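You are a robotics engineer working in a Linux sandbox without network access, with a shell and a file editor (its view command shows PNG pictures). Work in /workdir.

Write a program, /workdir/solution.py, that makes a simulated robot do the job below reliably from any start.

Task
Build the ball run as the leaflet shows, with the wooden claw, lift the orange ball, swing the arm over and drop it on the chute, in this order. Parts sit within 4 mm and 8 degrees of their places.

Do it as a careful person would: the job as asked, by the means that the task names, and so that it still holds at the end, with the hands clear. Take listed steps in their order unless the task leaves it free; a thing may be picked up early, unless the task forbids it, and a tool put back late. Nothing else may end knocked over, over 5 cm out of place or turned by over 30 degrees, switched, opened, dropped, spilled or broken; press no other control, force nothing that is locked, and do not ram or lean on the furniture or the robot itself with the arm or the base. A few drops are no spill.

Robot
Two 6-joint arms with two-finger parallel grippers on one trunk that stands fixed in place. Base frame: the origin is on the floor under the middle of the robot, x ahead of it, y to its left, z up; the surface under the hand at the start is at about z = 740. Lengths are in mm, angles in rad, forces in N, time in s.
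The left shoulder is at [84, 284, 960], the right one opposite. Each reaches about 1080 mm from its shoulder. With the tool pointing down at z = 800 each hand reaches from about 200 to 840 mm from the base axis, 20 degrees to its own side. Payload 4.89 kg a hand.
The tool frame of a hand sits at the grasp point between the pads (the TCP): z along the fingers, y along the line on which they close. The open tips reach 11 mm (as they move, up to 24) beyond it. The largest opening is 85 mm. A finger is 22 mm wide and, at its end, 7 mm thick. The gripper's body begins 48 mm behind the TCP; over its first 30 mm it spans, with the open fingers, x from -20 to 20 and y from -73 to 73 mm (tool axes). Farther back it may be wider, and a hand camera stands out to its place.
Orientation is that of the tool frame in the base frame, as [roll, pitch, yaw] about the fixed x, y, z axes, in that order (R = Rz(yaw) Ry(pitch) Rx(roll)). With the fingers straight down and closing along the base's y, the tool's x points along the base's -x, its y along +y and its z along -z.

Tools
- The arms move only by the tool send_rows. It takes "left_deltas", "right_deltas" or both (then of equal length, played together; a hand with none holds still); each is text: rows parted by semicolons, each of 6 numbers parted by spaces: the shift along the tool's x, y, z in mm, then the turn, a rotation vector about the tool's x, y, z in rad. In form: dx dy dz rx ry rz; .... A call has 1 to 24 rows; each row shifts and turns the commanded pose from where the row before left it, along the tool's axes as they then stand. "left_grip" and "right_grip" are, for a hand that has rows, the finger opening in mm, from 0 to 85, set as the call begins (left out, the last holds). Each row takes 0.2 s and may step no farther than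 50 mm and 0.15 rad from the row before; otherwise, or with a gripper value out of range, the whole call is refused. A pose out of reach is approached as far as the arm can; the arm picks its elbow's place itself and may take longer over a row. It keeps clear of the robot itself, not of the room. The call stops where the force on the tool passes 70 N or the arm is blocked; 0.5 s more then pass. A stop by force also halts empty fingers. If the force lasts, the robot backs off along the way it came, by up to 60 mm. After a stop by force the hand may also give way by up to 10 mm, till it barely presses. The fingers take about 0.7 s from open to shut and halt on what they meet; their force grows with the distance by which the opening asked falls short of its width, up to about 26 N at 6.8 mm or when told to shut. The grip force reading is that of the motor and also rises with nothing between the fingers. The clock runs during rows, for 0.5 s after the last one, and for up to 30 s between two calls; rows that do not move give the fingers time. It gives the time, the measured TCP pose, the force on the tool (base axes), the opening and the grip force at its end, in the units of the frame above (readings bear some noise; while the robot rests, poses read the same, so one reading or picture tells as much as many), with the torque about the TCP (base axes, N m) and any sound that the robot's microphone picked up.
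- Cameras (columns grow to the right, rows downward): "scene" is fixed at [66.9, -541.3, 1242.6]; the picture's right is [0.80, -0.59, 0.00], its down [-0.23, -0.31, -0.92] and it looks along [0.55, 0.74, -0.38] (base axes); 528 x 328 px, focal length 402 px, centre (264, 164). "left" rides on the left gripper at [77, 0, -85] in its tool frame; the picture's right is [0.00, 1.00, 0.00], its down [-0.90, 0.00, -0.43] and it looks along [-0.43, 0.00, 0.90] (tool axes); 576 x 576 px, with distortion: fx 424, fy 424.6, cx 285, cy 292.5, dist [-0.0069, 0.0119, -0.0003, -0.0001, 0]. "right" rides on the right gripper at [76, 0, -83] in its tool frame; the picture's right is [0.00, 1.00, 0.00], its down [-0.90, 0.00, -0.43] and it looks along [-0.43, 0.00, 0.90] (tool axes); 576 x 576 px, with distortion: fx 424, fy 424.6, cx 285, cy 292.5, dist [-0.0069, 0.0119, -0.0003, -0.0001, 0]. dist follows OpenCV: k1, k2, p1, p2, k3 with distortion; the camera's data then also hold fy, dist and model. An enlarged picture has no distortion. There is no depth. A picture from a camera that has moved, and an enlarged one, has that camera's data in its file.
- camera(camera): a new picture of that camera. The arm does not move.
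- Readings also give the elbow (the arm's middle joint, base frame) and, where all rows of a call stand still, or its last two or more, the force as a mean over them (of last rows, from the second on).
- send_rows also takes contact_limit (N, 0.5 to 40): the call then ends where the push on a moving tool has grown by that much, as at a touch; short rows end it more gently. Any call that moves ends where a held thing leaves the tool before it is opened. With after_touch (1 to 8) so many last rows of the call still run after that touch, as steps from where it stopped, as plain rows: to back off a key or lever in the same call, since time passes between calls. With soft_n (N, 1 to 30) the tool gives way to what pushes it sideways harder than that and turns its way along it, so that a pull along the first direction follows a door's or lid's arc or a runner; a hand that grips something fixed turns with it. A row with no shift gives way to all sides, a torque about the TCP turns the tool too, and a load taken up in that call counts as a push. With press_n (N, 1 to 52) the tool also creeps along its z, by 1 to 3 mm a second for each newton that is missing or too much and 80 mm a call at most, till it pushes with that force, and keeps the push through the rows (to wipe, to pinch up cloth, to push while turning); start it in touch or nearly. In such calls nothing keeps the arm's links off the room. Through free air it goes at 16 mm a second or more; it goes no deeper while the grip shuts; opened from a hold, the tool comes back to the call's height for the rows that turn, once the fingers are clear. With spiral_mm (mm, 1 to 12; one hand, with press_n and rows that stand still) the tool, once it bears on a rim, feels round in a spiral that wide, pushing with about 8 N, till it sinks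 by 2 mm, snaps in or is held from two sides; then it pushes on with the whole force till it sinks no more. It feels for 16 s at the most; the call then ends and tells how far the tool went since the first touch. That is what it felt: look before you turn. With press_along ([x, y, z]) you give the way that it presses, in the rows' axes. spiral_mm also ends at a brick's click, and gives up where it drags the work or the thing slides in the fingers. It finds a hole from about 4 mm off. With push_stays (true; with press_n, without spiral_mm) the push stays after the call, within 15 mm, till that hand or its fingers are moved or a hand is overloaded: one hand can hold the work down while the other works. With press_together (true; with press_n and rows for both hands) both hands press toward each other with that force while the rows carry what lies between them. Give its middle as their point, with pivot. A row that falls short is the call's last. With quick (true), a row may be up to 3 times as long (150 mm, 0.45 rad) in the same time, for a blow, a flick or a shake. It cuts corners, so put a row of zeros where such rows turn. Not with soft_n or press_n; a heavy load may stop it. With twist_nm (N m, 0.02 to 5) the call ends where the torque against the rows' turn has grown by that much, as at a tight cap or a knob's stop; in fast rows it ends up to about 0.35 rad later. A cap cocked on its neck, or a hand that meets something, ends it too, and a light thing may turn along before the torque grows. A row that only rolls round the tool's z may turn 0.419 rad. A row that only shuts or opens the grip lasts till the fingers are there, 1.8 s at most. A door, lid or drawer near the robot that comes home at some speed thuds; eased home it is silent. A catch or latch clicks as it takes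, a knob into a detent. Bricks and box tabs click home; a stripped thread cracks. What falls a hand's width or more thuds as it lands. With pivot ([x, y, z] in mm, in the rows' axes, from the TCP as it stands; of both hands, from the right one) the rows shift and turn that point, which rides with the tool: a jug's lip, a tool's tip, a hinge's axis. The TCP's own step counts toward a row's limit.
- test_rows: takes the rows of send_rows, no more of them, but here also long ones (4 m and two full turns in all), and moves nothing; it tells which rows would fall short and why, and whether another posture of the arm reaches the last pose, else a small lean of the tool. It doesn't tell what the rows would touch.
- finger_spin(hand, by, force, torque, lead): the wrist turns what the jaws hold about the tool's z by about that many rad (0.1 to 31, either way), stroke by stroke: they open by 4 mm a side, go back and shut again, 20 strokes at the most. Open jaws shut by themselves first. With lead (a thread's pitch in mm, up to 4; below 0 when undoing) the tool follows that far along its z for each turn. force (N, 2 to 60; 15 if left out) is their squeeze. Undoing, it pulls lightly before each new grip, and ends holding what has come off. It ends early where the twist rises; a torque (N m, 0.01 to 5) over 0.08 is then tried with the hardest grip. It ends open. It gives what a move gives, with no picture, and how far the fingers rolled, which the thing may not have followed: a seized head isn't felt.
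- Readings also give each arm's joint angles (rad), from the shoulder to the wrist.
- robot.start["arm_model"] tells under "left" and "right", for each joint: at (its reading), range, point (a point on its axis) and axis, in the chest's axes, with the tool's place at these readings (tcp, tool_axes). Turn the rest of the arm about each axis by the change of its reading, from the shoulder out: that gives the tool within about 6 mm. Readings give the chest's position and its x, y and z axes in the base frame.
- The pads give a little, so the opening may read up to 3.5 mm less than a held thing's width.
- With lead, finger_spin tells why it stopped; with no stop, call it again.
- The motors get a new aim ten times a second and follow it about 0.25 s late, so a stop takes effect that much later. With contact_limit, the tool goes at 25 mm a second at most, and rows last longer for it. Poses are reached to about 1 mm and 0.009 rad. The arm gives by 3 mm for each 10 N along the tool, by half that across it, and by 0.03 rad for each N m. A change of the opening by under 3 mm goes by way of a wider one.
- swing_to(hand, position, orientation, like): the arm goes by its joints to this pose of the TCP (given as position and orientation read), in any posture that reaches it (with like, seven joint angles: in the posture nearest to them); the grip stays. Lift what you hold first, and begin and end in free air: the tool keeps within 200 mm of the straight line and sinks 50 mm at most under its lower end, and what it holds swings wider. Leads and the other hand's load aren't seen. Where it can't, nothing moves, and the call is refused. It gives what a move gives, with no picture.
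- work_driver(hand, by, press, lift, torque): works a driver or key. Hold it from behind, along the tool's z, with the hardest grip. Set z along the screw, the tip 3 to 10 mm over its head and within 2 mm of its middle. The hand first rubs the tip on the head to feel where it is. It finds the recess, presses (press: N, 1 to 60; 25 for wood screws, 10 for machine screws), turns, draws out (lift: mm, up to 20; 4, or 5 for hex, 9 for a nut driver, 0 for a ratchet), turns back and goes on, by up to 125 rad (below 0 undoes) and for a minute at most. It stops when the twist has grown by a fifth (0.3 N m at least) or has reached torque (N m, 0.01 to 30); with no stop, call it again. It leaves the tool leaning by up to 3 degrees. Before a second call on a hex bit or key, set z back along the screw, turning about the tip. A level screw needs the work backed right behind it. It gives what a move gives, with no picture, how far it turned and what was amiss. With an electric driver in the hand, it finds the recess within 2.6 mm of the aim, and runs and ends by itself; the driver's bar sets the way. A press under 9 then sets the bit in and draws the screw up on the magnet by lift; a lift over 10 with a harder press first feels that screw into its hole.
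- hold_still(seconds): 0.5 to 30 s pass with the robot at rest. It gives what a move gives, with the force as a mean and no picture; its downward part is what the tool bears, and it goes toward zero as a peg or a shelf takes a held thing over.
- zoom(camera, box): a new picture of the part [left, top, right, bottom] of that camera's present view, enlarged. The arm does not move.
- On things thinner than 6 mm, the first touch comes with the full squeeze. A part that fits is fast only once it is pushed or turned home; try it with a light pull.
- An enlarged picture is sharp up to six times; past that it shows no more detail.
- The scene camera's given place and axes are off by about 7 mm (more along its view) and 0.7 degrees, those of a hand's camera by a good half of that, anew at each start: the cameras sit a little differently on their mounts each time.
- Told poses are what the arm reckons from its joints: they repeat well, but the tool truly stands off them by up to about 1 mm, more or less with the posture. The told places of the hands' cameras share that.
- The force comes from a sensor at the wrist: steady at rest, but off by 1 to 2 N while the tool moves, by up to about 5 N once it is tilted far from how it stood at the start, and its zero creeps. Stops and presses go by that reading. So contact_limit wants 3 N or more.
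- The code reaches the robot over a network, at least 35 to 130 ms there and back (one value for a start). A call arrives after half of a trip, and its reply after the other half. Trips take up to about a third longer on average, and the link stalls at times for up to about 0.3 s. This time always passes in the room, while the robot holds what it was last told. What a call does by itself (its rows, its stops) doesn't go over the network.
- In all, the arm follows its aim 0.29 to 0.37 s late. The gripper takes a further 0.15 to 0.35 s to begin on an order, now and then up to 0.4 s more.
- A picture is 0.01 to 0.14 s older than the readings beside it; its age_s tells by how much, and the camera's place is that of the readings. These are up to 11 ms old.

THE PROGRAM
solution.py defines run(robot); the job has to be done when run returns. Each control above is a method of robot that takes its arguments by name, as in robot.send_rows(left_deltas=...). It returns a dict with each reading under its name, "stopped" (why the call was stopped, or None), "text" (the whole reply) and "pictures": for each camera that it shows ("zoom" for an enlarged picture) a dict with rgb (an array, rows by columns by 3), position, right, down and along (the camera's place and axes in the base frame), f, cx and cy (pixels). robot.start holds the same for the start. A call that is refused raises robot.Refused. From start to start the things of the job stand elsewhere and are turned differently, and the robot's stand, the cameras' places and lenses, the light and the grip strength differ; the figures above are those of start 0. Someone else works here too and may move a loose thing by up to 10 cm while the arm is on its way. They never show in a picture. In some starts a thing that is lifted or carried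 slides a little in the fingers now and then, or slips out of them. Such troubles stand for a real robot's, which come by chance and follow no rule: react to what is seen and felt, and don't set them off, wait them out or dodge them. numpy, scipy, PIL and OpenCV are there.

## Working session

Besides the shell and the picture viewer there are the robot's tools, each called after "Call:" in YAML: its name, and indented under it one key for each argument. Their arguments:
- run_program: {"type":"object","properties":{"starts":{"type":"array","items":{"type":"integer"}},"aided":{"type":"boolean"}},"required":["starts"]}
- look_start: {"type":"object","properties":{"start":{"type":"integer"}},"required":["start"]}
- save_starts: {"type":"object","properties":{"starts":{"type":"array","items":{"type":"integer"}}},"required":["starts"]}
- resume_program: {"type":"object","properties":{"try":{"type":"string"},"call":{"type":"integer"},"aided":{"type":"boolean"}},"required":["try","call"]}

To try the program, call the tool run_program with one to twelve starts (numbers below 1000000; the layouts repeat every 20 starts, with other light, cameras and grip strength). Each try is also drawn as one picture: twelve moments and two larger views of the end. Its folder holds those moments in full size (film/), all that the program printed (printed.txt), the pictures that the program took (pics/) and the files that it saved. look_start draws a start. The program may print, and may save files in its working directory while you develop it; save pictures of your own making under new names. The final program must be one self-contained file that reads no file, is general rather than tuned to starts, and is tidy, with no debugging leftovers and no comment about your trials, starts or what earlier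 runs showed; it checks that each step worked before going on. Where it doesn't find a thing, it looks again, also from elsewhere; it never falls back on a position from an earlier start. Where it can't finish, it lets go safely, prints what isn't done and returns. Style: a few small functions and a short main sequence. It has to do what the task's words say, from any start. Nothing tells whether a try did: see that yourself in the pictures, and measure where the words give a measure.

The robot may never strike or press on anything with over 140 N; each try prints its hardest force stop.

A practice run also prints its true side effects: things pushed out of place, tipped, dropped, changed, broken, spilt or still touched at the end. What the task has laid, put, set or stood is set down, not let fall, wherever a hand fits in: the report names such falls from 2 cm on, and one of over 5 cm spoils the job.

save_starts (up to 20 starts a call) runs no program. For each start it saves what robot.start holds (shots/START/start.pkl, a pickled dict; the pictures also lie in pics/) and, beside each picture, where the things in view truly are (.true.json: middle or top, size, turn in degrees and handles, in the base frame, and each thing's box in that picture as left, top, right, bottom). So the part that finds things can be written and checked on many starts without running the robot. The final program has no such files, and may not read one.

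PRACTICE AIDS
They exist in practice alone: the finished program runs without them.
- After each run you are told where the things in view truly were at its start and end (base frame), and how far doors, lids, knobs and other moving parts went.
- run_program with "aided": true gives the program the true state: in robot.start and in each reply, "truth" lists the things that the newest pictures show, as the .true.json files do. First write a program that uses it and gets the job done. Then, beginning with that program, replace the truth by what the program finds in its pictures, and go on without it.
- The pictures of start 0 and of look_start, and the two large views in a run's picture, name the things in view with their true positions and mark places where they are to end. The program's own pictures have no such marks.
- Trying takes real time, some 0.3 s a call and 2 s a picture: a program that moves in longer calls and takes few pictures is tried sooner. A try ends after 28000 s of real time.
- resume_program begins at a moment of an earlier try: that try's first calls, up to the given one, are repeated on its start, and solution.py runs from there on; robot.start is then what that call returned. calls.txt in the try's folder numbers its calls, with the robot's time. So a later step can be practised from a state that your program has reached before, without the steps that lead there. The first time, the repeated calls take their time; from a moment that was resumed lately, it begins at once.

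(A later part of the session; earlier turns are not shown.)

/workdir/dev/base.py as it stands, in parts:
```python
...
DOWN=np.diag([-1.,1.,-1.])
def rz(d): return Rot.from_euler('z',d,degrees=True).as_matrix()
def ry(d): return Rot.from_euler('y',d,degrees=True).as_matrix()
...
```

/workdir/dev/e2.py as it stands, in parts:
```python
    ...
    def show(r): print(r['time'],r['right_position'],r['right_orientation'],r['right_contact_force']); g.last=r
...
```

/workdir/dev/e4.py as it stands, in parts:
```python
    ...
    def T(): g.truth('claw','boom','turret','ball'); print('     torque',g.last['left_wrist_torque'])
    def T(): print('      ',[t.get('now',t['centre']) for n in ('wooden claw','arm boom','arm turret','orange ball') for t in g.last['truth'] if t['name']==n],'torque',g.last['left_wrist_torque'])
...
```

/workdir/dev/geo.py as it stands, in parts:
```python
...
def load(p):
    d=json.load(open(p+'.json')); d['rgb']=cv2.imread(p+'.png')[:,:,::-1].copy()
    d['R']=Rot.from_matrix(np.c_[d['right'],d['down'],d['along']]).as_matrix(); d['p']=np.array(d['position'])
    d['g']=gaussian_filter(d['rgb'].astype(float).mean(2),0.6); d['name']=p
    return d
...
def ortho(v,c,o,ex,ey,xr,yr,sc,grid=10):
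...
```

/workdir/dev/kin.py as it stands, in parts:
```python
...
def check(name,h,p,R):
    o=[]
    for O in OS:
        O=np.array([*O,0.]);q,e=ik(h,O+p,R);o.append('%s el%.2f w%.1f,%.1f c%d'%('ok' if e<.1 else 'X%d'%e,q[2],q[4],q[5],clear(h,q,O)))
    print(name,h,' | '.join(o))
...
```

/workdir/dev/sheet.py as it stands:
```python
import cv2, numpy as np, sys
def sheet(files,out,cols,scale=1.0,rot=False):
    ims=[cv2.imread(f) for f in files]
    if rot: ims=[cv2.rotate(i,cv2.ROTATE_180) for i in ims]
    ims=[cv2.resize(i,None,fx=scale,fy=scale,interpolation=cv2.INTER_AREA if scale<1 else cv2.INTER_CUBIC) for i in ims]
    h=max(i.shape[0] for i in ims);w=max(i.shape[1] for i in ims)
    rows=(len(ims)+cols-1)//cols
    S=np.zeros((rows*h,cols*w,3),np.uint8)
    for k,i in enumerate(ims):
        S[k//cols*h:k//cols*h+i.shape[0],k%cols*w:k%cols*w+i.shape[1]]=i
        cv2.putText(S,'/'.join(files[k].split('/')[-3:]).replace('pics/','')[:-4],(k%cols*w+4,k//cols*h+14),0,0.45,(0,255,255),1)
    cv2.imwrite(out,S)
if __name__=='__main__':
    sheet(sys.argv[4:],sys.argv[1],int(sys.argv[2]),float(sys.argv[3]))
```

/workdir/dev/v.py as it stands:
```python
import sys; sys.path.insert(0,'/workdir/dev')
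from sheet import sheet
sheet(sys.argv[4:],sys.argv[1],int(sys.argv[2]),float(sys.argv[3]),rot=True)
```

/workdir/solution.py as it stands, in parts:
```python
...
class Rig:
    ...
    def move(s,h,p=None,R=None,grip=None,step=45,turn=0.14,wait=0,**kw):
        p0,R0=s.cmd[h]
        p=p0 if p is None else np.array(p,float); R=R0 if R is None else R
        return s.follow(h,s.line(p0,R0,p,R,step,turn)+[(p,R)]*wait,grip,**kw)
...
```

```bash
cd /workdir; R=$(ls -d runs/* | tail -1); cat $R/printed.txt | tr -d '\n' | sed 's/l \([0-9]*\.[0-9] \[\)/\nl \1/g; s/  */ /g' | cut -c1-250; ls $R/pics/*.png | xargs -n1 basename | tr '\n' ' '; python3 dev/v.py /tmp/a.png 4 0.75 $R/pics/*zoom.png
```

```text
l 11.6 [627.2 235.5 932.4] err [-0.1 0. 0.2] [ 1. 2. -1.] F [-0.2, 1.0, 0.0] op 35.6 0.0 [0.0, 34.8, 0.0, [565.0, 280.0, 804.0]] torque [-0.09, -0.01, 0.01]
l 13.8 [627.2 235.6 932.4] err [-0.1 0.1 0.2] [ 0. 1. -1.] F [0.1, 1.0, -0.2] op 12.7 25.7 [0.0, 34.8, 0.0, [565.0, 280.0, 804.0]] torque [-0.19, -0.03, 0.06]
l 15.2 [630.1 234.9 929.7] err [-0.4 -0.2 -0.2] [ 1. -2. 3.] F [-3.0, 0.5, -0.1] op 12.7 26.4 [7.2, 34.5, 0.1, [565.0, 280.0, 804.0]] torque [-0.1, -0.15, 0.08]
l 16.5 [633.4 235.2 927.7] err [-0.3 0. -0. ] [-3. 0. 2.] F [-0.9, 1.0, -0.8] op 12.7 25.5 [13.9, 34.6, 0.1, [565.0, 280.0, 804.0]] torque [-0.16, -0.11, 0.02]
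l 17.8 [636.8 235.4 925.3] err [-0.1 -0.4 -0.2] [ 1. 1. -0.] F [-1.2, 1.9, -0.2] op 12.7 25.4 [21.2, 34.6, 0.2, [565.0, 280.0, 804.0]] torque [-0.2, 0.01, 0.05]
l 19.9 [636.8 235.4 925.4] err [-0.1 -0.4 -0.1] [ 1. 1. -0.] F [-0.1, 1.0, 0.0] op 36.0 0.1 [21.2, 34.6, 0.2, [565.0, 280.0, 804.0]] torque [-0.13, -0.01, -0.01] [21.2, 34.6, 0.2, [565.0, 280.0, 804.0]] torque [-0.1, 0.06, -0.06]
l 26.2 [737.8 284.1 965. ] err [ 0. -0. -0.4] [-0. -1. -2.] F [0.8, 1.2, 0.1] op 36.0 0.0 [21.2, 34.6, 0.2, [565.0, 280.0, 804.0]] torque [-0.16, 0.12, -0.06]
l 28.3 [737.7 284. 965.1] err [-0.1 -0.1 -0.3] [-2. -1. -3.] F [0.5, 0.4, 0.3] op 16.1 26.3 [21.2, 34.6, 0.2, [565.0, 280.0, 804.0]] torque [-0.12, 0.12, -0.04]
l 29.9 [721.3 283.5 964.4] err [ 0.6 -0.6 -0.1] [-2. 2. 1.] F [2.6, 1.3, 0.5] op 16.1 25.8 [21.2, 26.3, 0.2, [565.0, 280.0, 804.0]] torque [-0.31, 0.25, -0.18]
l 31.2 [703.8 283.6 960.8] err [ 0.2 -0.5 -0.1] [-1. -5. 2.] F [4.7, 1.8, 1.0] op 16.1 25.8 [21.2, 17.2, 0.1, [565.0, 280.0, 804.0]] torque [-0.23, 0.25, -0.22]
l 32.5 [687.1 283.6 954.3] err [-0.1 -0.5 -0.3] [ 2. -2. -1.] F [4.8, 3.0, 1.8] op 16.1 26.2 [21.3, 7.8, 0.0, [565.0, 280.0, 804.0]] torque [-0.25, 0.41, -0.38]
l 34.0 [674.5 283.6 947.5] err [ 0.3 -0.5 0.2] [1. 0. 0.] F [3.9, 2.3, 2.7] op 16.1 25.5 [21.3, 0.5, 0.0, [565.0, 280.0, 804.0]] torque [-0.27, 0.4, -0.42]
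l 35.9 [674.5 283.8 946.6] err [ 0.3 -0.3 -0.7] [ 0. -2. 0.] F [4.0, 2.8, -0.1] op 36.3 0.0 [21.3, 0.4, 0.0, [565.0, 280.0, 804.0]] torque [-0.28, 0.41, -0.44] [21.3, 0.4, 0.0, [565.0, 280.0, 804.0]] torque [-0.3, 0.36, -0.46]
l 42.0 [613.5 235.2 856.3] err [-0.1 -0.6 -0.4] [-3. -2. 2.] F [2.9, 2.5, 0.6] op 36.3 0.1 [21.3, 0.4, 0.0, [565.0, 280.0, 804.0]] torque [-0.22, 0.37, -0.37]
l 44.1 [613.4 235.2 856.2] err [-0.2 -0.6 -0.5] [-3. -2. 2.] F [3.0, 2.4, 0.4] op 12.7 26.2 [20.9, 0.4, 0.1, [565.0, 280.0, 804.0]] torque [-0.24, 0.38, -0.37]
l 45.3 [610.4 234.7 856.1] err [ 0.1 -0.5 -0.6] [-2. -3. 0.] F [2.2, 1.8, 0.0] op 12.7 26.2 [14.8, 0.2, 0.2, [565.0, 280.0, 804.0]] torque [-0.25, 0.31, -0.36]
l 46.6 [607.3 234.7 855.7] err [ 0.3 -0.4 -1. ] [ 1. -1. 1.] F [3.6, 2.0, 0.0] op 12.7 26.1 [9.2, 0.1, 0.2, [565.0, 280.0, 804.0]] torque [-0.24, 0.32, -0.39]
l 47.7 [605.5 234.1 855.8] err [ 0.2 -1. -0.9] [ 2. -2. -1.] F [4.0, 2.7, 0.3] op 12.7 25.4 [5.8, 0.0, 0.3, [565.0, 280.0, 804.0]] torque [-0.31, 0.4, -0.47]
l 48.8 [604.6 234.8 855.7] err [ 0.4 -0.4 -1. ] [ 0. -3. 1.] F [1.9, 2.6, -0.6] op 12.7 25.7 [4.3, -0.0, 0.1, [565.0, 280.0, 804.0]] torque [-0.35, 0.27, -0.35]
l 49.9 [603.3 234.9 855.6] err [ 0.2 -0.4 -1.1] [ 0. -3. 0.] F [4.1, 2.9, 0.2] op 12.7 25.5 [2.2, -0.0, 0.1, [565.0, 280.0, 804.0]] torque [-0.26, 0.2, -0.41]
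l 51.0 [602.2 234.6 855.9] err [ 0.2 -0.9 -0.8] [-0. -3. 0.] F [4.5, 2.9, -0.1] op 12.7 25.8 [-0.0, -0.0, 0.2, [565.0, 280.0, 804.0]] torque [-0.21, 0.26, -0.28]
l 52.9 [602.2 234.6 855.9] err [ 0.2 -0.9 -0.8] [-0. -3. 0.] F [2.4, 2.1, -0.6] op 36.0 0.2 [0.0, -0.0, 0.2, [565.0, 280.0, 804.0]] torque [-0.25, 0.24, -0.33] [0.0, -0.0, 0.2, [565.0, 280.0, 804.0]] torque [-0.25, 0.28, -0.35]
l 59.7 [673.4 283.4 946.8] err [-0.3 -0.7 -0.2] [ 2. -3. -2.] F [4.2, 3.1, -0.5] op 36.0 0.0 [0.0, -0.0, 0.2, [565.0, 280.0, 804.0]] torque [-0.33, 0.4, -0.47]
l 61.6 [673.7 283.4 946.5] err [-0. -0.7 -0.5] [ 2. -3. -2.] F [4.1, 2.9, -0.6] op 16.1 25.7 [0.0, -0.0, 0.5, [565.0, 279.0, 804.0]] torque [-0.4, 0.38, -0.49]
l 63.0 [686.2 283.4 953.6] err [-1. -0.7 -1. ] [ 2. 4. -3.] F [-0.1, 2.6, -1.3] op 16.1 25.6 [0.0, 7.4, 0.7, [561.0, 278.0, 826.0]] torque [-0.19, 0.5, -0.3]
l 64.3 [701. 283.7 959.5] err [-0.7 -0.4 -0.8] [ 1. 2. -4.] F [-1.8, 2.5, 0.0] op 16.1 25.4 [0.1, 15.6, 0.7, [559.0, 278.0, 851.0]] torque [-0.29, 0.49, -0.22]
l 65.6 [718.2 283.7 963.6] err [-0.6 -0.4 -0.6] [-2. 4. -4.] F [-2.9, 2.8, -0.2] op 16.1 26.0 [0.1, 24.7, 0.6, [560.0, 278.0, 879.0]] torque [-0.17, 0.38, -0.12]
l 67.0 [733.7 283.7 964.8] err [-0.6 -0.4 -0.6] [ 2. 10. -1.] F [-3.7, 3.3, 0.1] op 16.1 26.5 [0.2, 32.7, 0.6, [566.0, 278.0, 903.0]] torque [-0.22, 0.24, -0.06]
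l 68.8 [733.9 283.4 964.9] err [ 0.7 -0.4 -0.5] [ 8. -1. -0.] F [1.1, 1.1, -0.6] op 16.1 25.3 [0.2, 33.6, 11.6, [570.0, 246.0, 905.0]] torque [-0.01, 0.2, -0.18]
l 70.3 [733.1 283.1 964.8] err [ 0.8 -0.1 -0.6] [ 8. -2. -0.] F [1.1, 1.5, 0.5] op 16.1 25.6 [0.3, 33.7, 25.9, [583.0, 206.0, 905.0]] torque [-0.01, 0.32, -0.19]
l 71.8 [732.4 282.2 964.9] err [ 0.8 -0.2 -0.5] [ 7. 3. -4.] F [0.1, 2.6, 0.5] op 16.1 25.1 [0.3, 33.6, 40.8, [607.0, 170.0, 905.0]] torque [0.01, 0.45, -0.17]
l 73.3 [732. 281.6 964.6] err [ 0.9 0.2 -0.8] [7. 6. 1.] F [-2.1, 2.7, 0.5] op 16.1 25.7 [0.4, 33.7, 55.9, [640.0, 140.0, 905.0]] torque [-0.03, 0.51, -0.15]
l 74.8 [731.4 280.8 964.8] err [ 0.6 0.5 -0.6] [4. 9. 0.] F [-2.7, 2.8, 0.4] op 16.1 26.1 [0.5, 33.8, 70.9, [680.0, 121.0, 905.0]] torque [0.0, 0.4, -0.12]
l 76.3 [731.4 279.4 964.7] err [ 0.5 0.1 -0.7] [5. 8. 2.] F [-2.1, 2.0, 2.0] op 16.1 25.1 [0.5, 33.6, 85.9, [723.0, 112.0, 905.0]] torque [0.07, 0.46, -0.09]
l 77.4 [730.8 272.3 964.6] err [-0.1 0.8 -0.5] [5. 7. 5.] F [-3.5, 3.8, 1.6] op 16.1 25.5 [0.6, 30.0, 86.0, [723.0, 109.0, 894.0]] torque [0.14, 0.36, -0.03]
l 80.1 [730.8 272.2 964.6] err [-0.1 0.7 -0.5] [7. 9. 6.] F [1.0, 0.7, -0.7] op 36.3 0.0 [0.6, 30.0, 86.1, [723.0, 109.0, 894.0]] torque [-0.09, 0.14, 0.01] [0.6, 30.0, 86.1, [723.0, 109.0, 894.0]] torque [-0.04, 0.17, 0.02]
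l 86.8 [780.8 166.9 918.7] err [ 1. -0. -1.1] [ 5. -5. 1.] F [2.4, 1.6, -0.1] op 36.3 0.0 [0.6, 30.0, 86.1, [723.0, 109.0, 894.0]] torque [-0.2, 0.3, -0.14]
l 88.9 [780.8 167. 918.6] err [ 1. 0.1 -1.2] [-0. 1. -0.] F [2.3, 2.7, 0.1] op 12.4 25.4 [0.0, 30.0, 86.2, [724.0, 109.0, 895.0]] torque [-0.21, 0.37, -0.19]
l 91.2 [780.8 167.1 918.7] err [ 1. 0.2 -1.1] [-0. 1. -0.] F [2.5, 1.9, 0.1] op 36.0 0.1 [0.0, 30.0, 86.2, [724.0, 109.0, 895.0]] torque [-0.24, 0.32, -0.16] [0.0, 30.0, 86.2, [724.0, 109.0, 895.0]] torque [-0.23, 0.35, -0.16]
000_left.png 000_right.png 000_scene.png 007_zoom.png 011_zoom.png 021_zoom.png 024_zoom.png 035_zoom.png 039_zoom.png 052_zoom.png 056_zoom.png 071_zoom.png 077_zoom.png 081_zoom.png 082_zoom.png 
```

View /tmp/a.png

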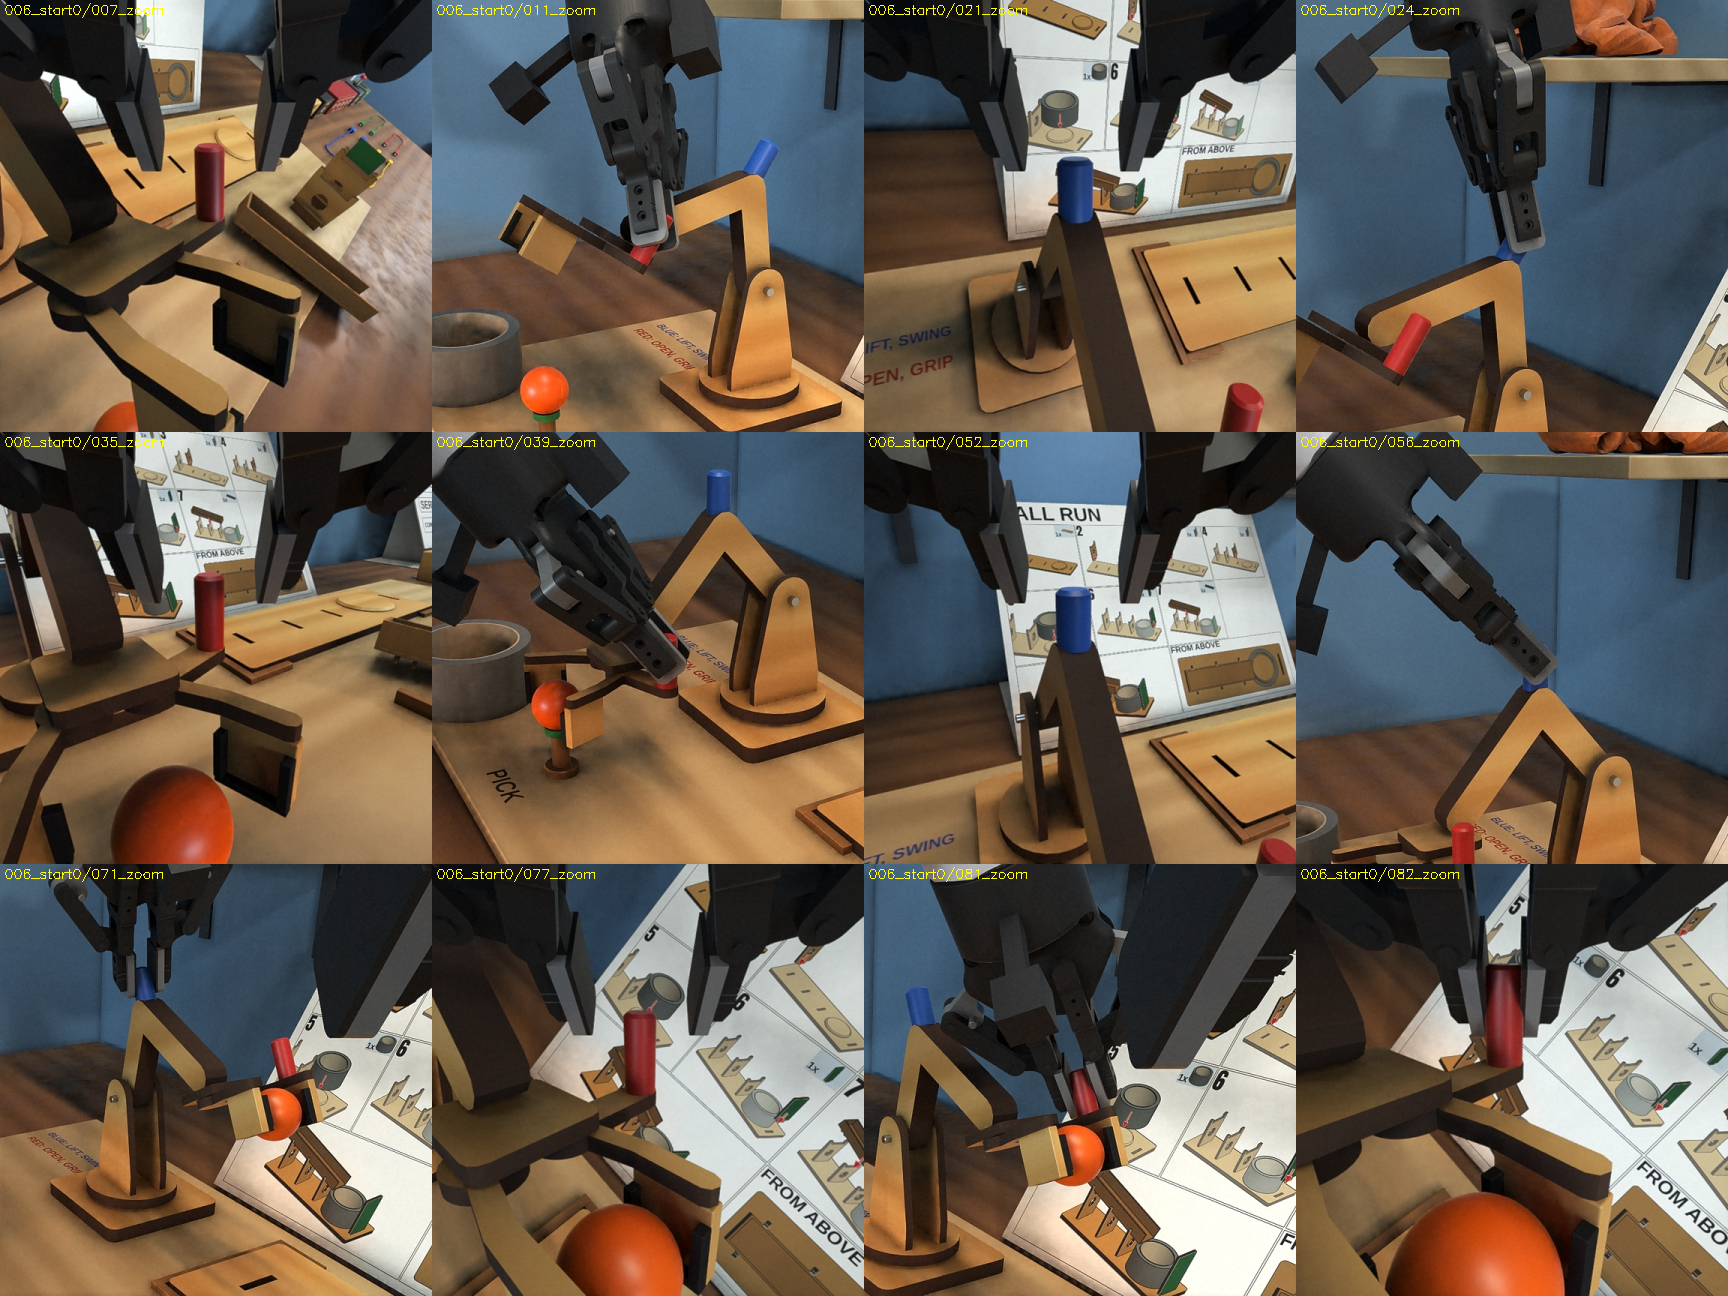

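```bash
cd /workdir
cat > dev/k2.py <<'E'
from kin import *
CAM=np.c_[[0,1,0],[-.9026,0,-.4305],[-.4305,0,.9026]]
S=np.array([[0,y,763] for y in(-165,-235,-305,-436)],float)
def uv(p,R,x):
    C=R@CAM;e=p+R@[77,0,-85]+C@x[:3];C=C@Rot.from_rotvec(x[3:6]/1000).as_matrix()
    q=((S-[0,-290,0])@rz(x[9]*.0573).T+[0,-290,0]+x[6:9]-e)@C;return q[:,:2]/q[:,2:]
for h,L in [('right',[(-120,-290,1010,0,0),(-190,-290,930,0,32),(-90,-380,990,70,12),(-90,-240,1000,-45,8)]),
            ('left',[(-190,-150,1010,-30,0),(-70,-130,1030,-85,15),(-190,-200,960,-35,35),(-220,-330,970,25,25)])]:
    Js=[]
    for x,y,z,yaw,l in L:
        R=rz(yaw)@ry(-l)@DOWN;p=np.array([x,y,z],float);check('',h,p,R)
        u=uv(p,R,np.zeros(10));vis=(abs(u)<.64).all(1)&~((u[:,1]>.15)&(abs(u[:,0])>.26));print(u.round(2).tolist(),vis)
        Js.append(np.array([((uv(p,R,np.eye(10)[k]*.01)-u)[vis]*424/.01).ravel() for k in range(10)]).T)
    Jm=np.vstack(Js)/.25;P=np.diag(1/np.array([5,5,8,8,8,8,99,99,3,99.])**2)
    print(np.sqrt(np.diag(np.linalg.inv(Jm.T@Jm+P))).round(2))
E
cd dev; python3 k2.py | sed 's/ w[-0-9.,]*//g'
cat > m4.py <<'E'
from geo import *
z=np.zeros(7)
def org(s):
    t={x['name']:x for x in json.load(open(f'../shots/{s}/pics/000_scene.true.json'))['things']}
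    return np.array(t['arm boom']['pivot'])*[1,1,0]
ims=[ortho(load(f'../shots/{s}/pics/000_scene'),z,org(s)+[0,0,740],(0,-1,0),(1,0,0),(-450,750),(-700,100),.6,100) for s in (8,18)]
cv2.imwrite('/tmp/a.png',np.hstack(ims))
E
python3 m4.py
```

```text
 right ok el1.76 c160 | ok el1.45 c160 | ok el1.32 c160 | ok el1.32 c160 | ok el0.97 c160 | ok el1.07 c160 | ok el0.73 c160
[[0.33, 0.09], [0.14, 0.09], [-0.04, 0.09], [-0.38, 0.09]] [ True  True  True  True]
 right ok el2.42 c263 | ok el2.05 c263 | ok el1.96 c263 | ok el2.07 c263 | ok el1.74 c263 | ok el1.88 c263 | ok el1.62 c263
[[0.35, -0.02], [0.15, -0.02], [-0.04, -0.02], [-0.41, -0.02]] [ True  True  True  True]
 right ok el1.88 c108 | ok el1.72 c108 | ok el1.58 c108 | ok el1.43 c108 | ok el1.26 c108 | ok el1.23 c108 | ok el1.06 c108
[[-0.03, 0.18], [-0.09, 0.07], [-0.17, -0.07], [-0.37, -0.44]] [ True  True  True  True]
 right ok el1.69 c176 | ok el1.29 c163 | ok el1.15 c169 | ok el1.24 c176 | ok el0.75 c176 | ok el0.95 c176 | ok el0.43 c176
[[0.37, -0.28], [0.2, -0.14], [0.05, -0.02], [-0.18, 0.17]] [ True  True  True  True]
[0.72 0.75 0.34 1.74 2.01 1.72 0.1  0.14 0.36 2.15]
 left ok el1.44 c241 | ok el1.83 c288 | ok el1.71 c288 | ok el1.02 c261 | ok el1.45 c288 | ok el0.97 c276 | ok el1.29 c288
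[[0.2, 0.2], [0.05, 0.27], [-0.09, 0.33], [-0.33, 0.44]] [ True  True  True False]
 left ok el1.34 c160 | ok el1.64 c182 | ok el1.49 c182 | ok el0.77 c174 | ok el1.15 c182 | ok el0.62 c182 | ok el0.93 c182
[[0.2, -0.32], [0.16, -0.15], [0.13, -0.01], [0.08, 0.19]] [ True  True  True  True]
 left ok el1.88 c274 | ok el2.29 c313 | ok el2.18 c313 | ok el1.56 c299 | ok el1.95 c313 | ok el1.55 c313 | ok el1.81 c313
[[0.42, -0.22], [0.22, -0.14], [0.06, -0.08], [-0.18, 0.01]] [ True  True  True  True]
 left ok el1.07 c266 | ok el1.73 c266 | ok el1.64 c266 | ok el0.67 c266 | ok el1.43 c266 | ok el0.76 c266 | ok el1.31 c266
[[0.13, 0.1], [-0.02, 0.06], [-0.17, 0.02], [-0.52, -0.08]] [ True  True  True  True]
[0.96 0.8  0.35 1.56 2.3  0.86 0.15 0.15 0.51 1.37]
```

View /tmp/a.png

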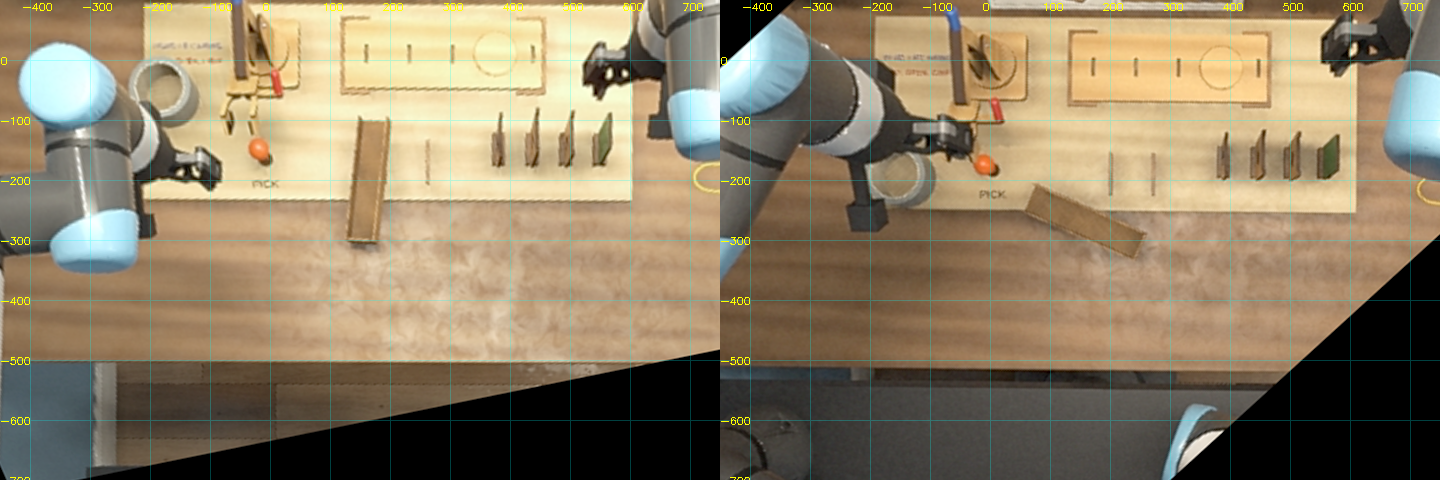

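```bash
cd /workdir
cat > work.py <<'E'
"""Builds the ball run of the leaflet, then drops the orange ball on its chute with the wooden claw.

Poses are 4x4 matrices, in mm and degrees. Once a hand has found the slots of the course plate, it works in
the deck's frame: the origin is on the deck under the crane's upright axis, x points away from the robot.
"""
from functools import cached_property
from itertools import permutations, product

import cv2
import numpy as np
from numpy.linalg import inv, norm
from scipy.optimize import least_squares
from scipy.spatial.transform import Rotation


class Trouble(Exception):
    """A step did not work."""


# ---------------------------------------------------------------- poses

def pose(at=(0, 0, 0), yaw=0.0, pitch=0.0, roll=0.0):
    matrix = np.eye(4)
    matrix[:3, :3] = Rotation.from_euler("ZYX", [yaw, pitch, roll], degrees=True).as_matrix()
    matrix[:3, 3] = at
    return matrix


def angles(matrix):
    return Rotation.from_matrix(matrix[:3, :3]).as_euler("ZYX", degrees=True)


def nudge(six):
    return pose(six[:3], *six[3:])


def apply(matrix, points):
    return np.asarray(points, float) @ matrix[:3, :3].T + matrix[:3, 3]


def gap(a, b):
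    """The distance and the angle between two poses."""
    return norm(a[:3, 3] - b[:3, 3]), np.degrees(Rotation.from_matrix(a[:3, :3].T @ b[:3, :3]).magnitude())


DOWN = np.diag([-1.0, 1.0, -1.0, 1.0])


def pointing(at, yaw=0.0, lean=0.0):
    """A tool pose: the camera faces along yaw, and the fingers lean that way from straight down."""
    return pose(at, yaw, -lean) @ DOWN


def raised(matrix, by):
    return pose((0, 0, by)) @ matrix


def backed(tool, by):
    return tool @ pose((0, 0, -by))


# ---------------------------------------------------------------- the kit

TABLE_IN_BASE = 740.0
TABLE, PLATE = -14.0, 9.0
SLOTS = np.array([(0, y, PLATE) for y in (-165, -235, -305, -436)])


# ---------------------------------------------------------------- pictures

CAMERA = np.array([[0, -0.9026, -0.4305, 77], [1, 0, 0, 0], [0, -0.4305, 0.9026, -84], [0, 0, 0, 1]])


class View:
    """A picture without distortion, with the pose of its camera."""

    def __init__(self, picture, hand):
        self.rgb = np.asarray(picture["rgb"], np.uint8)
        self.focal, self.centre = picture["f"], np.array([picture["cx"], picture["cy"]])
        self.told = pose(picture["position"])
        self.told[:3, :3] = np.column_stack([picture[axis] for axis in ("right", "down", "along")])
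        self.camera = inv(hand.frame) @ self.told @ hand.mount

    def project(self, points):
        local = apply(inv(self.camera), points)
        return local[..., :2] / np.maximum(local[..., 2:], 1) * self.focal + self.centre

    def on_level(self, pixels, z):
        """Where the pixels' rays meet the level z."""
        rays = np.insert((pixels - self.centre) / self.focal, 2, 1, axis=-1) @ self.camera[:3, :3].T
        return self.camera[:3, 3] + rays * (z - self.camera[2, 3]) / np.minimum(rays[..., 2:], -0.01)


def dark_slots(view):
    """The middles of all dark marks that have a slot's size at the plate's level."""
    grey = cv2.GaussianBlur(view.rgb.mean(axis=2).astype(np.float32), (0, 0), 0.6) + 1
    shade = grey / cv2.morphologyEx(grey, cv2.MORPH_CLOSE, np.ones((25, 25)))
    mask = cv2.resize(shade, None, fx=4, fy=4, interpolation=cv2.INTER_CUBIC) < 0.6
    middles = []
    for contour in cv2.findContours(mask.astype(np.uint8), cv2.RETR_LIST, cv2.CHAIN_APPROX_SIMPLE)[0]:
        outline = view.on_level((contour[:, 0] - 1.5) / 4, PLATE)[:, :2].astype(np.float32)
        width, length = sorted(cv2.minAreaRect(outline)[1])
        moments = cv2.moments(cv2.convexHull(outline))
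        if 4.5 < width < 10 and 26 < length < 37 and cv2.contourArea(outline) > 0.6 * width * length:
            middles.append((moments["m10"] / moments["m00"], moments["m01"] / moments["m00"], PLATE))
    return np.reshape(middles, (-1, 3))


def deck_in(view):
    """The deck's pose in the view's frame, or None unless all four slots show."""
    marks = dark_slots(view)
    for first, last in permutations(marks, 2):
        along = first - last
        deck = pose(first, np.degrees(np.arctan2(-along[0], along[1]))) @ pose(-SLOTS[0])
        misses = norm(apply(deck, SLOTS)[:, None] - marks, axis=2).min(axis=1)
        if abs(norm(along) - norm(SLOTS[0] - SLOTS[3])) < 14 and misses[:3].max() < 8:
            return deck
    return None


# ---------------------------------------------------------------- hands

class Hand:
    def __init__(self, robot, name):
        self.robot, self.name, self.reply = robot, name, robot.start
        self.lens = robot.start["pictures"][name]
        self.frame = pose((0, 0, TABLE_IN_BASE - TABLE))
        self.mount = np.eye(4)

    def read(self, what):
        return self.reply[f"{self.name}_{what}"]

    @property
    def tool(self):
        return inv(self.frame) @ pose(self.read("position"), *np.degrees(self.read("orientation"))[::-1])

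    def rows(self, poses):
        steps = [inv(a) @ b for a, b in zip([self.tool, *poses], poses)]
        rows = [np.r_[step[:3, 3], Rotation.from_matrix(step[:3, :3]).as_rotvec()] for step in steps]
        return {f"{self.name}_deltas": "; ".join(" ".join(f"{value:.5f}" for value in row) for row in rows)}

    def follow(self, poses, grip=None, **options):
        """Moves through the poses. Tells whether a touch that was asked for ended the move."""
        fingers = {} if grip is None else {f"{self.name}_grip": grip}
        for first in range(0, len(poses), 24):
            self.reply = self.robot.send_rows(**self.rows(poses[first:first + 24]), **fingers, **options)
            if self.reply["stopped"] and not options:
                raise Trouble(f"the {self.name} hand {self.reply['stopped']}")
            if self.reply["stopped"]:
                return True
        return False

    def line(self, goal, step):
        """An eased straight way to the goal that never winds the wrist past half a turn."""
        start, end = (np.r_[tool[:3, 3], angles(tool @ DOWN)] for tool in (self.tool, goal))
        length = max(norm((end - start)[:3]) / step, np.abs(end - start)[3:].sum() / 8)
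        shares = np.linspace(0, np.pi, int(length * np.pi / 2) + 2)[1:]
        return [nudge(start + (end - start) * (1 - np.cos(share)) / 2) @ DOWN for share in shares]

    def go(self, goal, grip=None, step=48):
        self.follow(self.line(goal, step) + [goal], grip)
        distance, angle = gap(self.tool, goal)
        if distance > 10 or angle > 4:
            raise Trouble(f"the {self.name} hand fell {distance:.0f} mm and {angle:.0f} degrees short")

    def settle(self, goal, step=20):
        """Goes to the goal and takes out what the joints' friction leaves over."""
        self.go(goal, step=step)
        for _ in range(3):
            distance, angle = gap(self.tool, goal)
            if distance > 0.6 or angle > 0.4:
                self.follow([goal] * 2)

    def touch(self, goal, force=5.0, step=5):
        """Goes slowly toward the goal. Tells whether it met something on the way."""
        return self.follow(self.line(goal, step), contact_limit=force)

    def grip(self, opening):
        self.follow([self.tool] * 3, opening)
        return self.read("opening")

    def look(self, at=None, size=None):
        """The hand camera's whole view, or the enlarged part that spans size round a point."""
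        side = len(self.lens["rgb"])
        middle, half = np.full(2, side / 2), side / 2
        if at is not None:
            local = apply(inv(self.tool @ CAMERA @ self.mount), at)
            scale = self.lens["f"] / max(local[2], 1)
            half = np.clip(size / 2 * scale, side / 12, half)
            middle = np.clip(local[:2] * scale + (self.lens["cx"], self.lens["cy"]), half, side - half)
        self.reply = self.robot.zoom(camera=self.name, box=[int(edge) for edge in (*middle - half, *middle + half)])
        return View(self.reply["pictures"]["zoom"], self)


# ---------------------------------------------------------------- finding the deck

REST = {"left": pointing((-230, 190, 330), -20, 10), "right": pointing((-280, -560, 300), 20, 15)}
PLATE_VIEWS = {
    "right": [pointing((-120, -290, 260)), pointing((-90, -240, 250), -45, 8),
              pointing((-190, -290, 180), 0, 32), pointing((-90, -380, 240), 70, 12)],
    "left": [pointing((-190, -150, 260), -30), pointing((-70, -130, 280), -85, 15),
             pointing((-190, -200, 210), -35, 35), pointing((-220, -330, 220), 25, 25)]}


def find_deck(left, right):
    """Sweeps the table with the right camera until the plate's slots show, and takes the deck's frame."""
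    left.go(pointing((450, 430, 360)))
    for x, y in product((460, 340, 580), (-120, -320, 60)):
        right.go(pointing((x, y, 380), 0, 12))
        deck = deck_in(right.look())
        if deck is not None:
            left.frame = right.frame = right.frame @ deck
            return
    raise Trouble("the course plate is not to be seen")


def calibrate(hand):
    """Fits the deck's frame, and how the camera sits on the hand, to the slots as seen from several sides."""
    sightings = []
    for tool in PLATE_VIEWS[hand.name]:
        hand.go(tool)
        view = hand.look(SLOTS.mean(axis=0), 380)
        sightings += [(view, slot, view.project(mark)) for slot, mark in product(SLOTS, dark_slots(view))
                      if norm(slot - mark) < 30]

    def misses(fit):
        for view, _, _ in sightings:
            view.camera = inv(hand.frame @ pose(fit[6:9], fit[9])) @ view.told @ nudge(fit[:6])
        pixels = [view.project(slot) - pixel for view, slot, pixel in sightings]
        return np.r_[np.ravel(pixels), fit[:3] / 15, fit[3:6] / 1.5, fit[8] / 6]

    fit = least_squares(misses, np.zeros(10), loss="soft_l1", f_scale=0.6)
    if len(sightings) < 10 or np.median(np.abs(fit.fun)) > 1:
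        raise Trouble(f"the {hand.name} camera does not see the slots clearly")
    hand.frame, hand.mount = hand.frame @ pose(fit.x[6:9], fit.x[9]), nudge(fit.x[:6])
    note("calib", hand.name, len(sightings), np.std(fit.fun), fit.x[:6], hand.frame[:3, 3], angles(hand.frame)[0])
E
cat > dev/log.py <<'E'

import pickle, sys, time
np.set_printoptions(precision=2, suppress=True, linewidth=220)
LOG = []
HANDS = {}
def note(*a):
    t = max([h.reply["time"] for h in HANDS.values()] + [0])
    print("%.0f" % t, *[round(float(x), 2) if isinstance(x, (float, np.floating)) else x for x in a])
def six(T): return np.r_[T[:3, 3], angles(T)].round(1)
def truths():
    r = max((h.reply for h in HANDS.values()), key=lambda r: r["time"])
    return {t["name"]: t for t in r.get("truth", [])}
def true(*names):
    T = truths()
    if not T: return ""
    o = np.array(T["arm boom"]["pivot"]) - (0, 0, 100)
    return "TRUE " + " ".join(str(t["now"]) if "now" in t else "%s y%d t%d" % ((t["centre"] - o).astype(int), t["yaw"], t["tilt"]) for n in names for k, t in T.items() if n in k)
_init, _look, _follow = Hand.__init__, Hand.look, Hand.follow
def init(s, robot, name): _init(s, robot, name); HANDS[name] = s
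def look(s, *a, **k):
    v = _look(s, *a, **k); f = sys._getframe(1); tag = []
    while f and f.f_code.co_name != "run": tag.append(f.f_code.co_name); f = f.f_back
    LOG.append(dict(tag="/".join(tag[::-1]), hand=s.name, time=s.reply["time"], focal=v.focal, centre=v.centre, told=v.told, camera=v.camera,
        tools={n: h.tool for n, h in HANDS.items()}, openings={n: h.read("opening") for n, h in HANDS.items()}, frame=s.frame, mount=s.mount, truth=truths()))
    v.index = len(LOG) - 1
    return v
def follow(s, poses, grip=None, **o):
    try: return _follow(s, poses, grip, **o)
    finally:
        ex = {k: v for k, v in s.reply.items() if not k.startswith(("left", "right", "chest", "stopped")) and k not in ("text", "time", "truth", "pictures")}
        if s.reply["stopped"] or ex: note("  .", s.name, s.tool[:3, 3].round(1), s.read("opening"), (s.reply["stopped"] or "").split(": ", 1)[-1][:60], ex or "")
Hand.__init__, Hand.look, Hand.follow = init, look, follow
def save():
    pickle.dump(dict(log=LOG, cal={n: (h.frame, h.mount) for n, h in HANDS.items()}), open("log.pkl", "wb"))
E
cat > dev/t1.py <<'E'
def survey(h, *tools):
    for t in tools: h.go(t); h.look()
def held(h, at): h.look(at, 150)
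def racked(h, at): h.look(at, 260)
def placed(h, at): h.look(at, 150)
def main(robot):
    left, right = Hand(robot, "left"), Hand(robot, "right")
    find_deck(left, right); note(six(right.frame), truths()["arm boom"]["pivot"])
    left.go(REST["left"])
    calibrate(right)
    survey(right, pointing((-300, -330, 280), 50, 0), pointing((-310, -150, 300)))
    right.go(REST["right"])
    left.frame = right.frame
    survey(left, pointing((-280, 110, 290)))
    calibrate(left)
    left.go(pointing((-270, -150, 260), -30, 25))
    left.go(pointing((-260, -10, 230), -60, 38))
    for name, y0, top, slot in [("tall", -435, 85, 0), ("middle", -490, 75, 1), ("short", -380, 65, 2), ("backstop", -545, 98, 3)]:
        g = pointing((-3, 0, top - 5), 0, 22)
        home, place = pose((-155, y0, 0)), pose(SLOTS[slot] - (0, 0, 8.5))
        right.go(pointing((-158, y0, 170), 0, 22), grip=30)
        if slot == 0: racked(right, (-155, -460, 50)); racked(left, (-155, -460, 50))
        right.go(raised(home @ g, 30)); note(name, true(name))
        right.touch(home @ g)
        note("grip", right.grip(0), true(name)); hold = inv(right.tool) @ home
        def rep(w): note(" ", w, apply(right.tool @ hold, (0, 0, (top + 12 * (slot < 3)) / 2)).round(1), right.read("opening"), true(name))
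        try:
            right.go(raised(home @ g, 25), step=20); rep("up")
            right.go(pose((-80, y0, 25)) @ g, step=30); rep("out")
            right.go(pose((-75, y0, 70)) @ g, step=30); rep("out")
            right.go(raised(place @ g, 70), step=30); rep("over")
            right.settle(raised(place @ g, 14)); rep("above")
            held(left, place[:3, 3] + (0, 0, 55))
            right.touch(raised(place @ g, -2), 4, 2); rep("touch")
            if (right.tool @ hold)[2, 3] > 2.5:
                right.follow([right.tool] * 3, press_n=7, spiral_mm=3, press_along=list(-right.tool[2, :3])); rep("spiral")
        except Trouble as e:
            note("TROUBLE", e, true(name)); right.reply = robot.hold_still(seconds=1); note(true(name)); right.look()
        right.grip(25)
        t = right.tool.copy(); t[2, 3] = 170; right.go(t); note(" end", true(name, "plate"))
        placed(left, place[:3, 3] + (0, 0, 50))
    note(true("chute", "roll", "boom"))
def run(robot):
    try: main(robot)
    finally: save()
E
cat work.py dev/log.py dev/t1.py > solution.py; cat > dev/c1.py <<'E'
import sys;sys.path.insert(0,'/workdir')
from work import *
import pickle,json,types
for s in range(20):
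    d=pickle.load(open(f'/workdir/shots/{s}/start.pkl','rb'))
    h=types.SimpleNamespace(frame=pose((0,0,754)),mount=np.eye(4))
    v=View(d['pictures']['right'],h);k=deck_in(v)
    print(s,len(dark_slots(v)),None if k is None else (k[:2,3].round(),angles(k)[0].round(1)),end='; ')
E
python3 dev/c1.py
```

```text
0 9 (array([740., 271.]), np.float64(-0.1)); 1 3 None; 2 4 None; 3 8 (array([730., 228.]), np.float64(0.7)); 4 6 (array([733., 178.]), np.float64(0.4)); 5 7 (array([728., 176.]), np.float64(0.3)); 6 6 None; 7 8 None; 8 6 (array([830., 262.]), np.float64(0.7)); 9 5 (array([739., 182.]), np.float64(0.2)); 10 4 None; 11 9 (array([741., 178.]), np.float64(0.5)); 12 4 None; 13 6 (array([684., 139.]), np.float64(0.5)); 14 6 (array([731., 282.]), np.float64(0.0)); 15 7 (array([686.,  79.]), np.float64(0.0)); 16 8 (array([746., 169.]), np.float64(-1.6)); 17 5 (array([685., 228.]), np.float64(-0.1)); 18 5 (array([686.,  78.]), np.float64(-0.1)); 19 5 None; 
```

Call:
run_program:
  starts: [21,27]
  aided: true

```text
start 21: the program crashed; ended at 7 s after 3 calls; force stops 0; side effects: none; picture: runs/007_start21/film.png
truly, at the start (base frame, mm): tall trestle middle [680.0, -355.0, 802.0], turned 0.0 degrees; middle trestle middle [680.0, -410.0, 797.0], turned 0.0 degrees; short trestle middle [680.0, -300.0, 793.0], turned 0.0 degrees; long card chute middle [680.0, -173.0, 773.0], turned 87.0 degrees; cloth tape roll middle [565.0, 15.0, 772.0], turned -163.0 degrees; green backstop middle [680.0, -465.0, 803.0], turned 0.0 degrees; wooden claw middle [698.0, 50.0, 910.0], turned to 0.0 degrees (shut 0.0, open 22.0); orange ball middle [665.0, 80.0, 804.0], turned 90.0 degrees; claw finger middle [683.0, 98.0, 910.0], turned to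 0.0 degrees (shut 0.0, open 22.0); arm boom middle [795.0, 80.0, 905.0], turned to 34.8 degrees (shut 0.0, open 35.0)
truly, at the end (base frame, mm): tall trestle middle [680.0, -355.0, 802.0], turned 0.0 degrees; middle trestle middle [680.0, -410.0, 797.0], turned 0.0 degrees; short trestle middle [680.0, -300.0, 793.0], turned 0.0 degrees; long card chute middle [680.0, -173.0, 773.0], turned 87.0 degrees; cloth tape roll middle [565.0, 15.0, 772.0], turned -163.0 degrees; green backstop middle [680.0, -465.0, 803.0], turned 0.0 degrees; wooden claw middle [698.0, 50.0, 910.0], turned to 0.0 degrees (shut 0.0, open 22.0); orange ball middle [665.0, 80.0, 804.0], turned 90.0 degrees; claw finger middle [683.0, 98.0, 910.0], turned to 0.0 degrees (shut 0.0, open 22.0)
truly, parts that move: wooden claw turns from 0 (shut) to 22 (open) degrees: 0 at the start, 0 to 0 on the way, 0 at the end; claw finger turns from 0 (shut) to 22 (open) degrees: 0 at the start, 0 to 0 on the way, 0 at the end; arm boom turns from 0 (shut) to 35 (open) degrees: 34.8 at the start, 34.8 to 34.8 on the way, 34.8 at the end
Traceback (most recent call last):
  File "solution.py", line 314, in run
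    try: main(robot)
         ~~~~^^^^^^^
  File "solution.py", line 278, in main
    find_deck(left, right); note(six(right.frame), truths()["arm boom"]["pivot"])
    ~~~~~~~~~^^^^^^^^^^^^^
  File "solution.py", line 210, in find_deck
    deck = deck_in(right.look())
                   ~~~~~~~~~~^^
  File "solution.py", line 259, in look
    LOG.append(dict(tag="/".join(tag[::-1]), hand=s.name, time=s.reply["time"], focal=v.focal, centre=v.centre, told=v.told, camera=v.camera,
                                                               ~~~~~~~^^^^^^^^
KeyError: 'time'

start 27: the program crashed; ended at 6 s after 3 calls; force stops 0; side effects: none; picture: runs/007_start27/film.png
truly, at the start (base frame, mm): tall trestle middle [730.0, -305.0, 802.0], turned 0.0 degrees; middle trestle middle [730.0, -360.0, 797.0], turned 0.0 degrees; short trestle middle [730.0, -250.0, 793.0], turned 0.0 degrees; long card chute middle [761.0, -40.0, 772.0], turned -96.0 degrees; cloth tape roll middle [696.0, 277.0, 778.0], turned -122.0 degrees; green backstop middle [730.0, -415.0, 803.0], turned 0.0 degrees; wooden claw middle [748.0, 100.0, 910.0], turned to 0.0 degrees (shut 0.0, open 22.0); orange ball middle [715.0, 130.0, 804.0], turned 90.0 degrees; claw finger middle [733.0, 148.0, 910.0], turned to 0.0 degrees (shut 0.0, open 22.0); arm boom middle [845.0, 130.0, 905.0], turned to 34.8 degrees (shut 0.0, open 35.0); purple t-shirt middle [1068.0, -400.0, 1085.0], its own corners (two of the hem, then the upper outer ends) [[1119.0, -411.0, 1052.0], [1113.0, -374.0, 1051.0], [1041.0, -341.0, 1051.0], [1074.0, -511.0, 1057.0]], the middle of its top edge [1020.0, -413.0, 1051.0], 17% lying open; course plate middle [885.0, -160.0, 761.0], turned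 -90.0 degrees; arm turret middle [885.0, 130.0, 796.0], turned to 0.0 degrees (shut 0.0, open 90.0); arm deck middle [810.0, -70.0, 765.0], turned -90.0 degrees
truly, at the end (base frame, mm): tall trestle middle [730.0, -305.0, 802.0], turned 0.0 degrees; middle trestle middle [730.0, -360.0, 797.0], turned 0.0 degrees; short trestle middle [730.0, -250.0, 793.0], turned 0.0 degrees; long card chute middle [761.0, -40.0, 772.0], turned -96.0 degrees; cloth tape roll middle [696.0, 277.0, 778.0], turned -122.0 degrees; green backstop middle [730.0, -415.0, 803.0], turned 0.0 degrees; wooden claw middle [748.0, 100.0, 910.0], turned to 0.0 degrees (shut 0.0, open 22.0); orange ball middle [715.0, 130.0, 804.0], turned 90.0 degrees; claw finger middle [733.0, 148.0, 910.0], turned to 0.0 degrees (shut 0.0, open 22.0)
truly, parts that move: wooden claw turns from 0 (shut) to 22 (open) degrees: 0 at the start, 0 to 0 on the way, 0 at the end; claw finger turns from 0 (shut) to 22 (open) degrees: 0 at the start, 0 to 0 on the way, 0 at the end; arm boom turns from 0 (shut) to 35 (open) degrees: 34.8 at the start, 34.8 to 34.8 on the way, 34.8 at the end; arm turret turns from 0 (shut) to 90 (open) degrees: 0 at the start, 0 to 0 on the way, 0 at the end
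Traceback (most recent call last):
  File "solution.py", line 314, in run
    try: main(robot)
         ~~~~^^^^^^^
  File "solution.py", line 278, in main
    find_deck(left, right); note(six(right.frame), truths()["arm boom"]["pivot"])
    ~~~~~~~~~^^^^^^^^^^^^^
  File "solution.py", line 210, in find_deck
    deck = deck_in(right.look())
                   ~~~~~~~~~~^^
  File "solution.py", line 259, in look
    LOG.append(dict(tag="/".join(tag[::-1]), hand=s.name, time=s.reply["time"], focal=v.focal, centre=v.centre, told=v.told, camera=v.camera,
                                                               ~~~~~~~^^^^^^^^
KeyError: 'time'
```

```bash
cd /workdir; python3 - <<'E'
s=open('work.py').read()
s=s.replace('''    def __init__(self, robot, name):
        self.robot, self.name, self.reply = robot, name, robot.start
''','''    """One arm with its camera. Both hands share the dict that holds the robot's newest reply."""

    def __init__(self, robot, name, reply):
        self.robot, self.name, self.reply = robot, name, reply
''')
s=s.replace("self.reply = self.robot.send_rows(**self.rows(poses[first:first + 24]), **fingers, **options)","self.reply.update(self.robot.send_rows(**self.rows(poses[first:first + 24]), **fingers, **options))")
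s=s.replace('''        side = len(self.lens["rgb"])''','''        self.reply.update(self.robot.hold_still(seconds=0.5))
        side = len(self.lens["rgb"])''')
s=s.replace('''        self.reply = self.robot.zoom(camera=self.name, box=[int(edge) for edge in (*middle - half, *middle + half)])
        return View(self.reply["pictures"]["zoom"], self)''','''        box = [int(edge) for edge in (*middle - half, *middle + half)]
        return View(self.robot.zoom(camera=self.name, box=box)["pictures"]["zoom"], self)''')
s=s.replace("self.follow(self.line(goal, step) + [goal], grip)","self.follow(self.line(goal, step), grip)")
open('work.py','w').write(s)
s=open('dev/log.py').read()
s=s.replace("def init(s, robot, name): _init(s, robot, name)","def init(s, robot, name, reply): _init(s, robot, name, reply)")
s=s.replace("else x for x in a])","else x for x in a], file=NOTES, flush=True)").replace("LOG = []","LOG = []\nNOTES = open('notes.txt', 'w')")
s=s.replace('''ex = {k: v for k, v in s.reply.items() if''','''ex = {k: s.reply.pop(k) for k in list(s.reply) if''')
open('dev/log.py','w').write(s)
s=open('dev/t1.py').read()
s=s.replace('left, right = Hand(robot, "left"), Hand(robot, "right")','reply = dict(robot.start); left, right = Hand(robot, "left", reply), Hand(robot, "right", reply)').replace("right.reply = robot.hold_still(seconds=1)","reply.update(robot.hold_still(seconds=1))")
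open('dev/t1.py','w').write(s)
E
cat work.py dev/log.py dev/t1.py > solution.py
```

```text
(no output)
```

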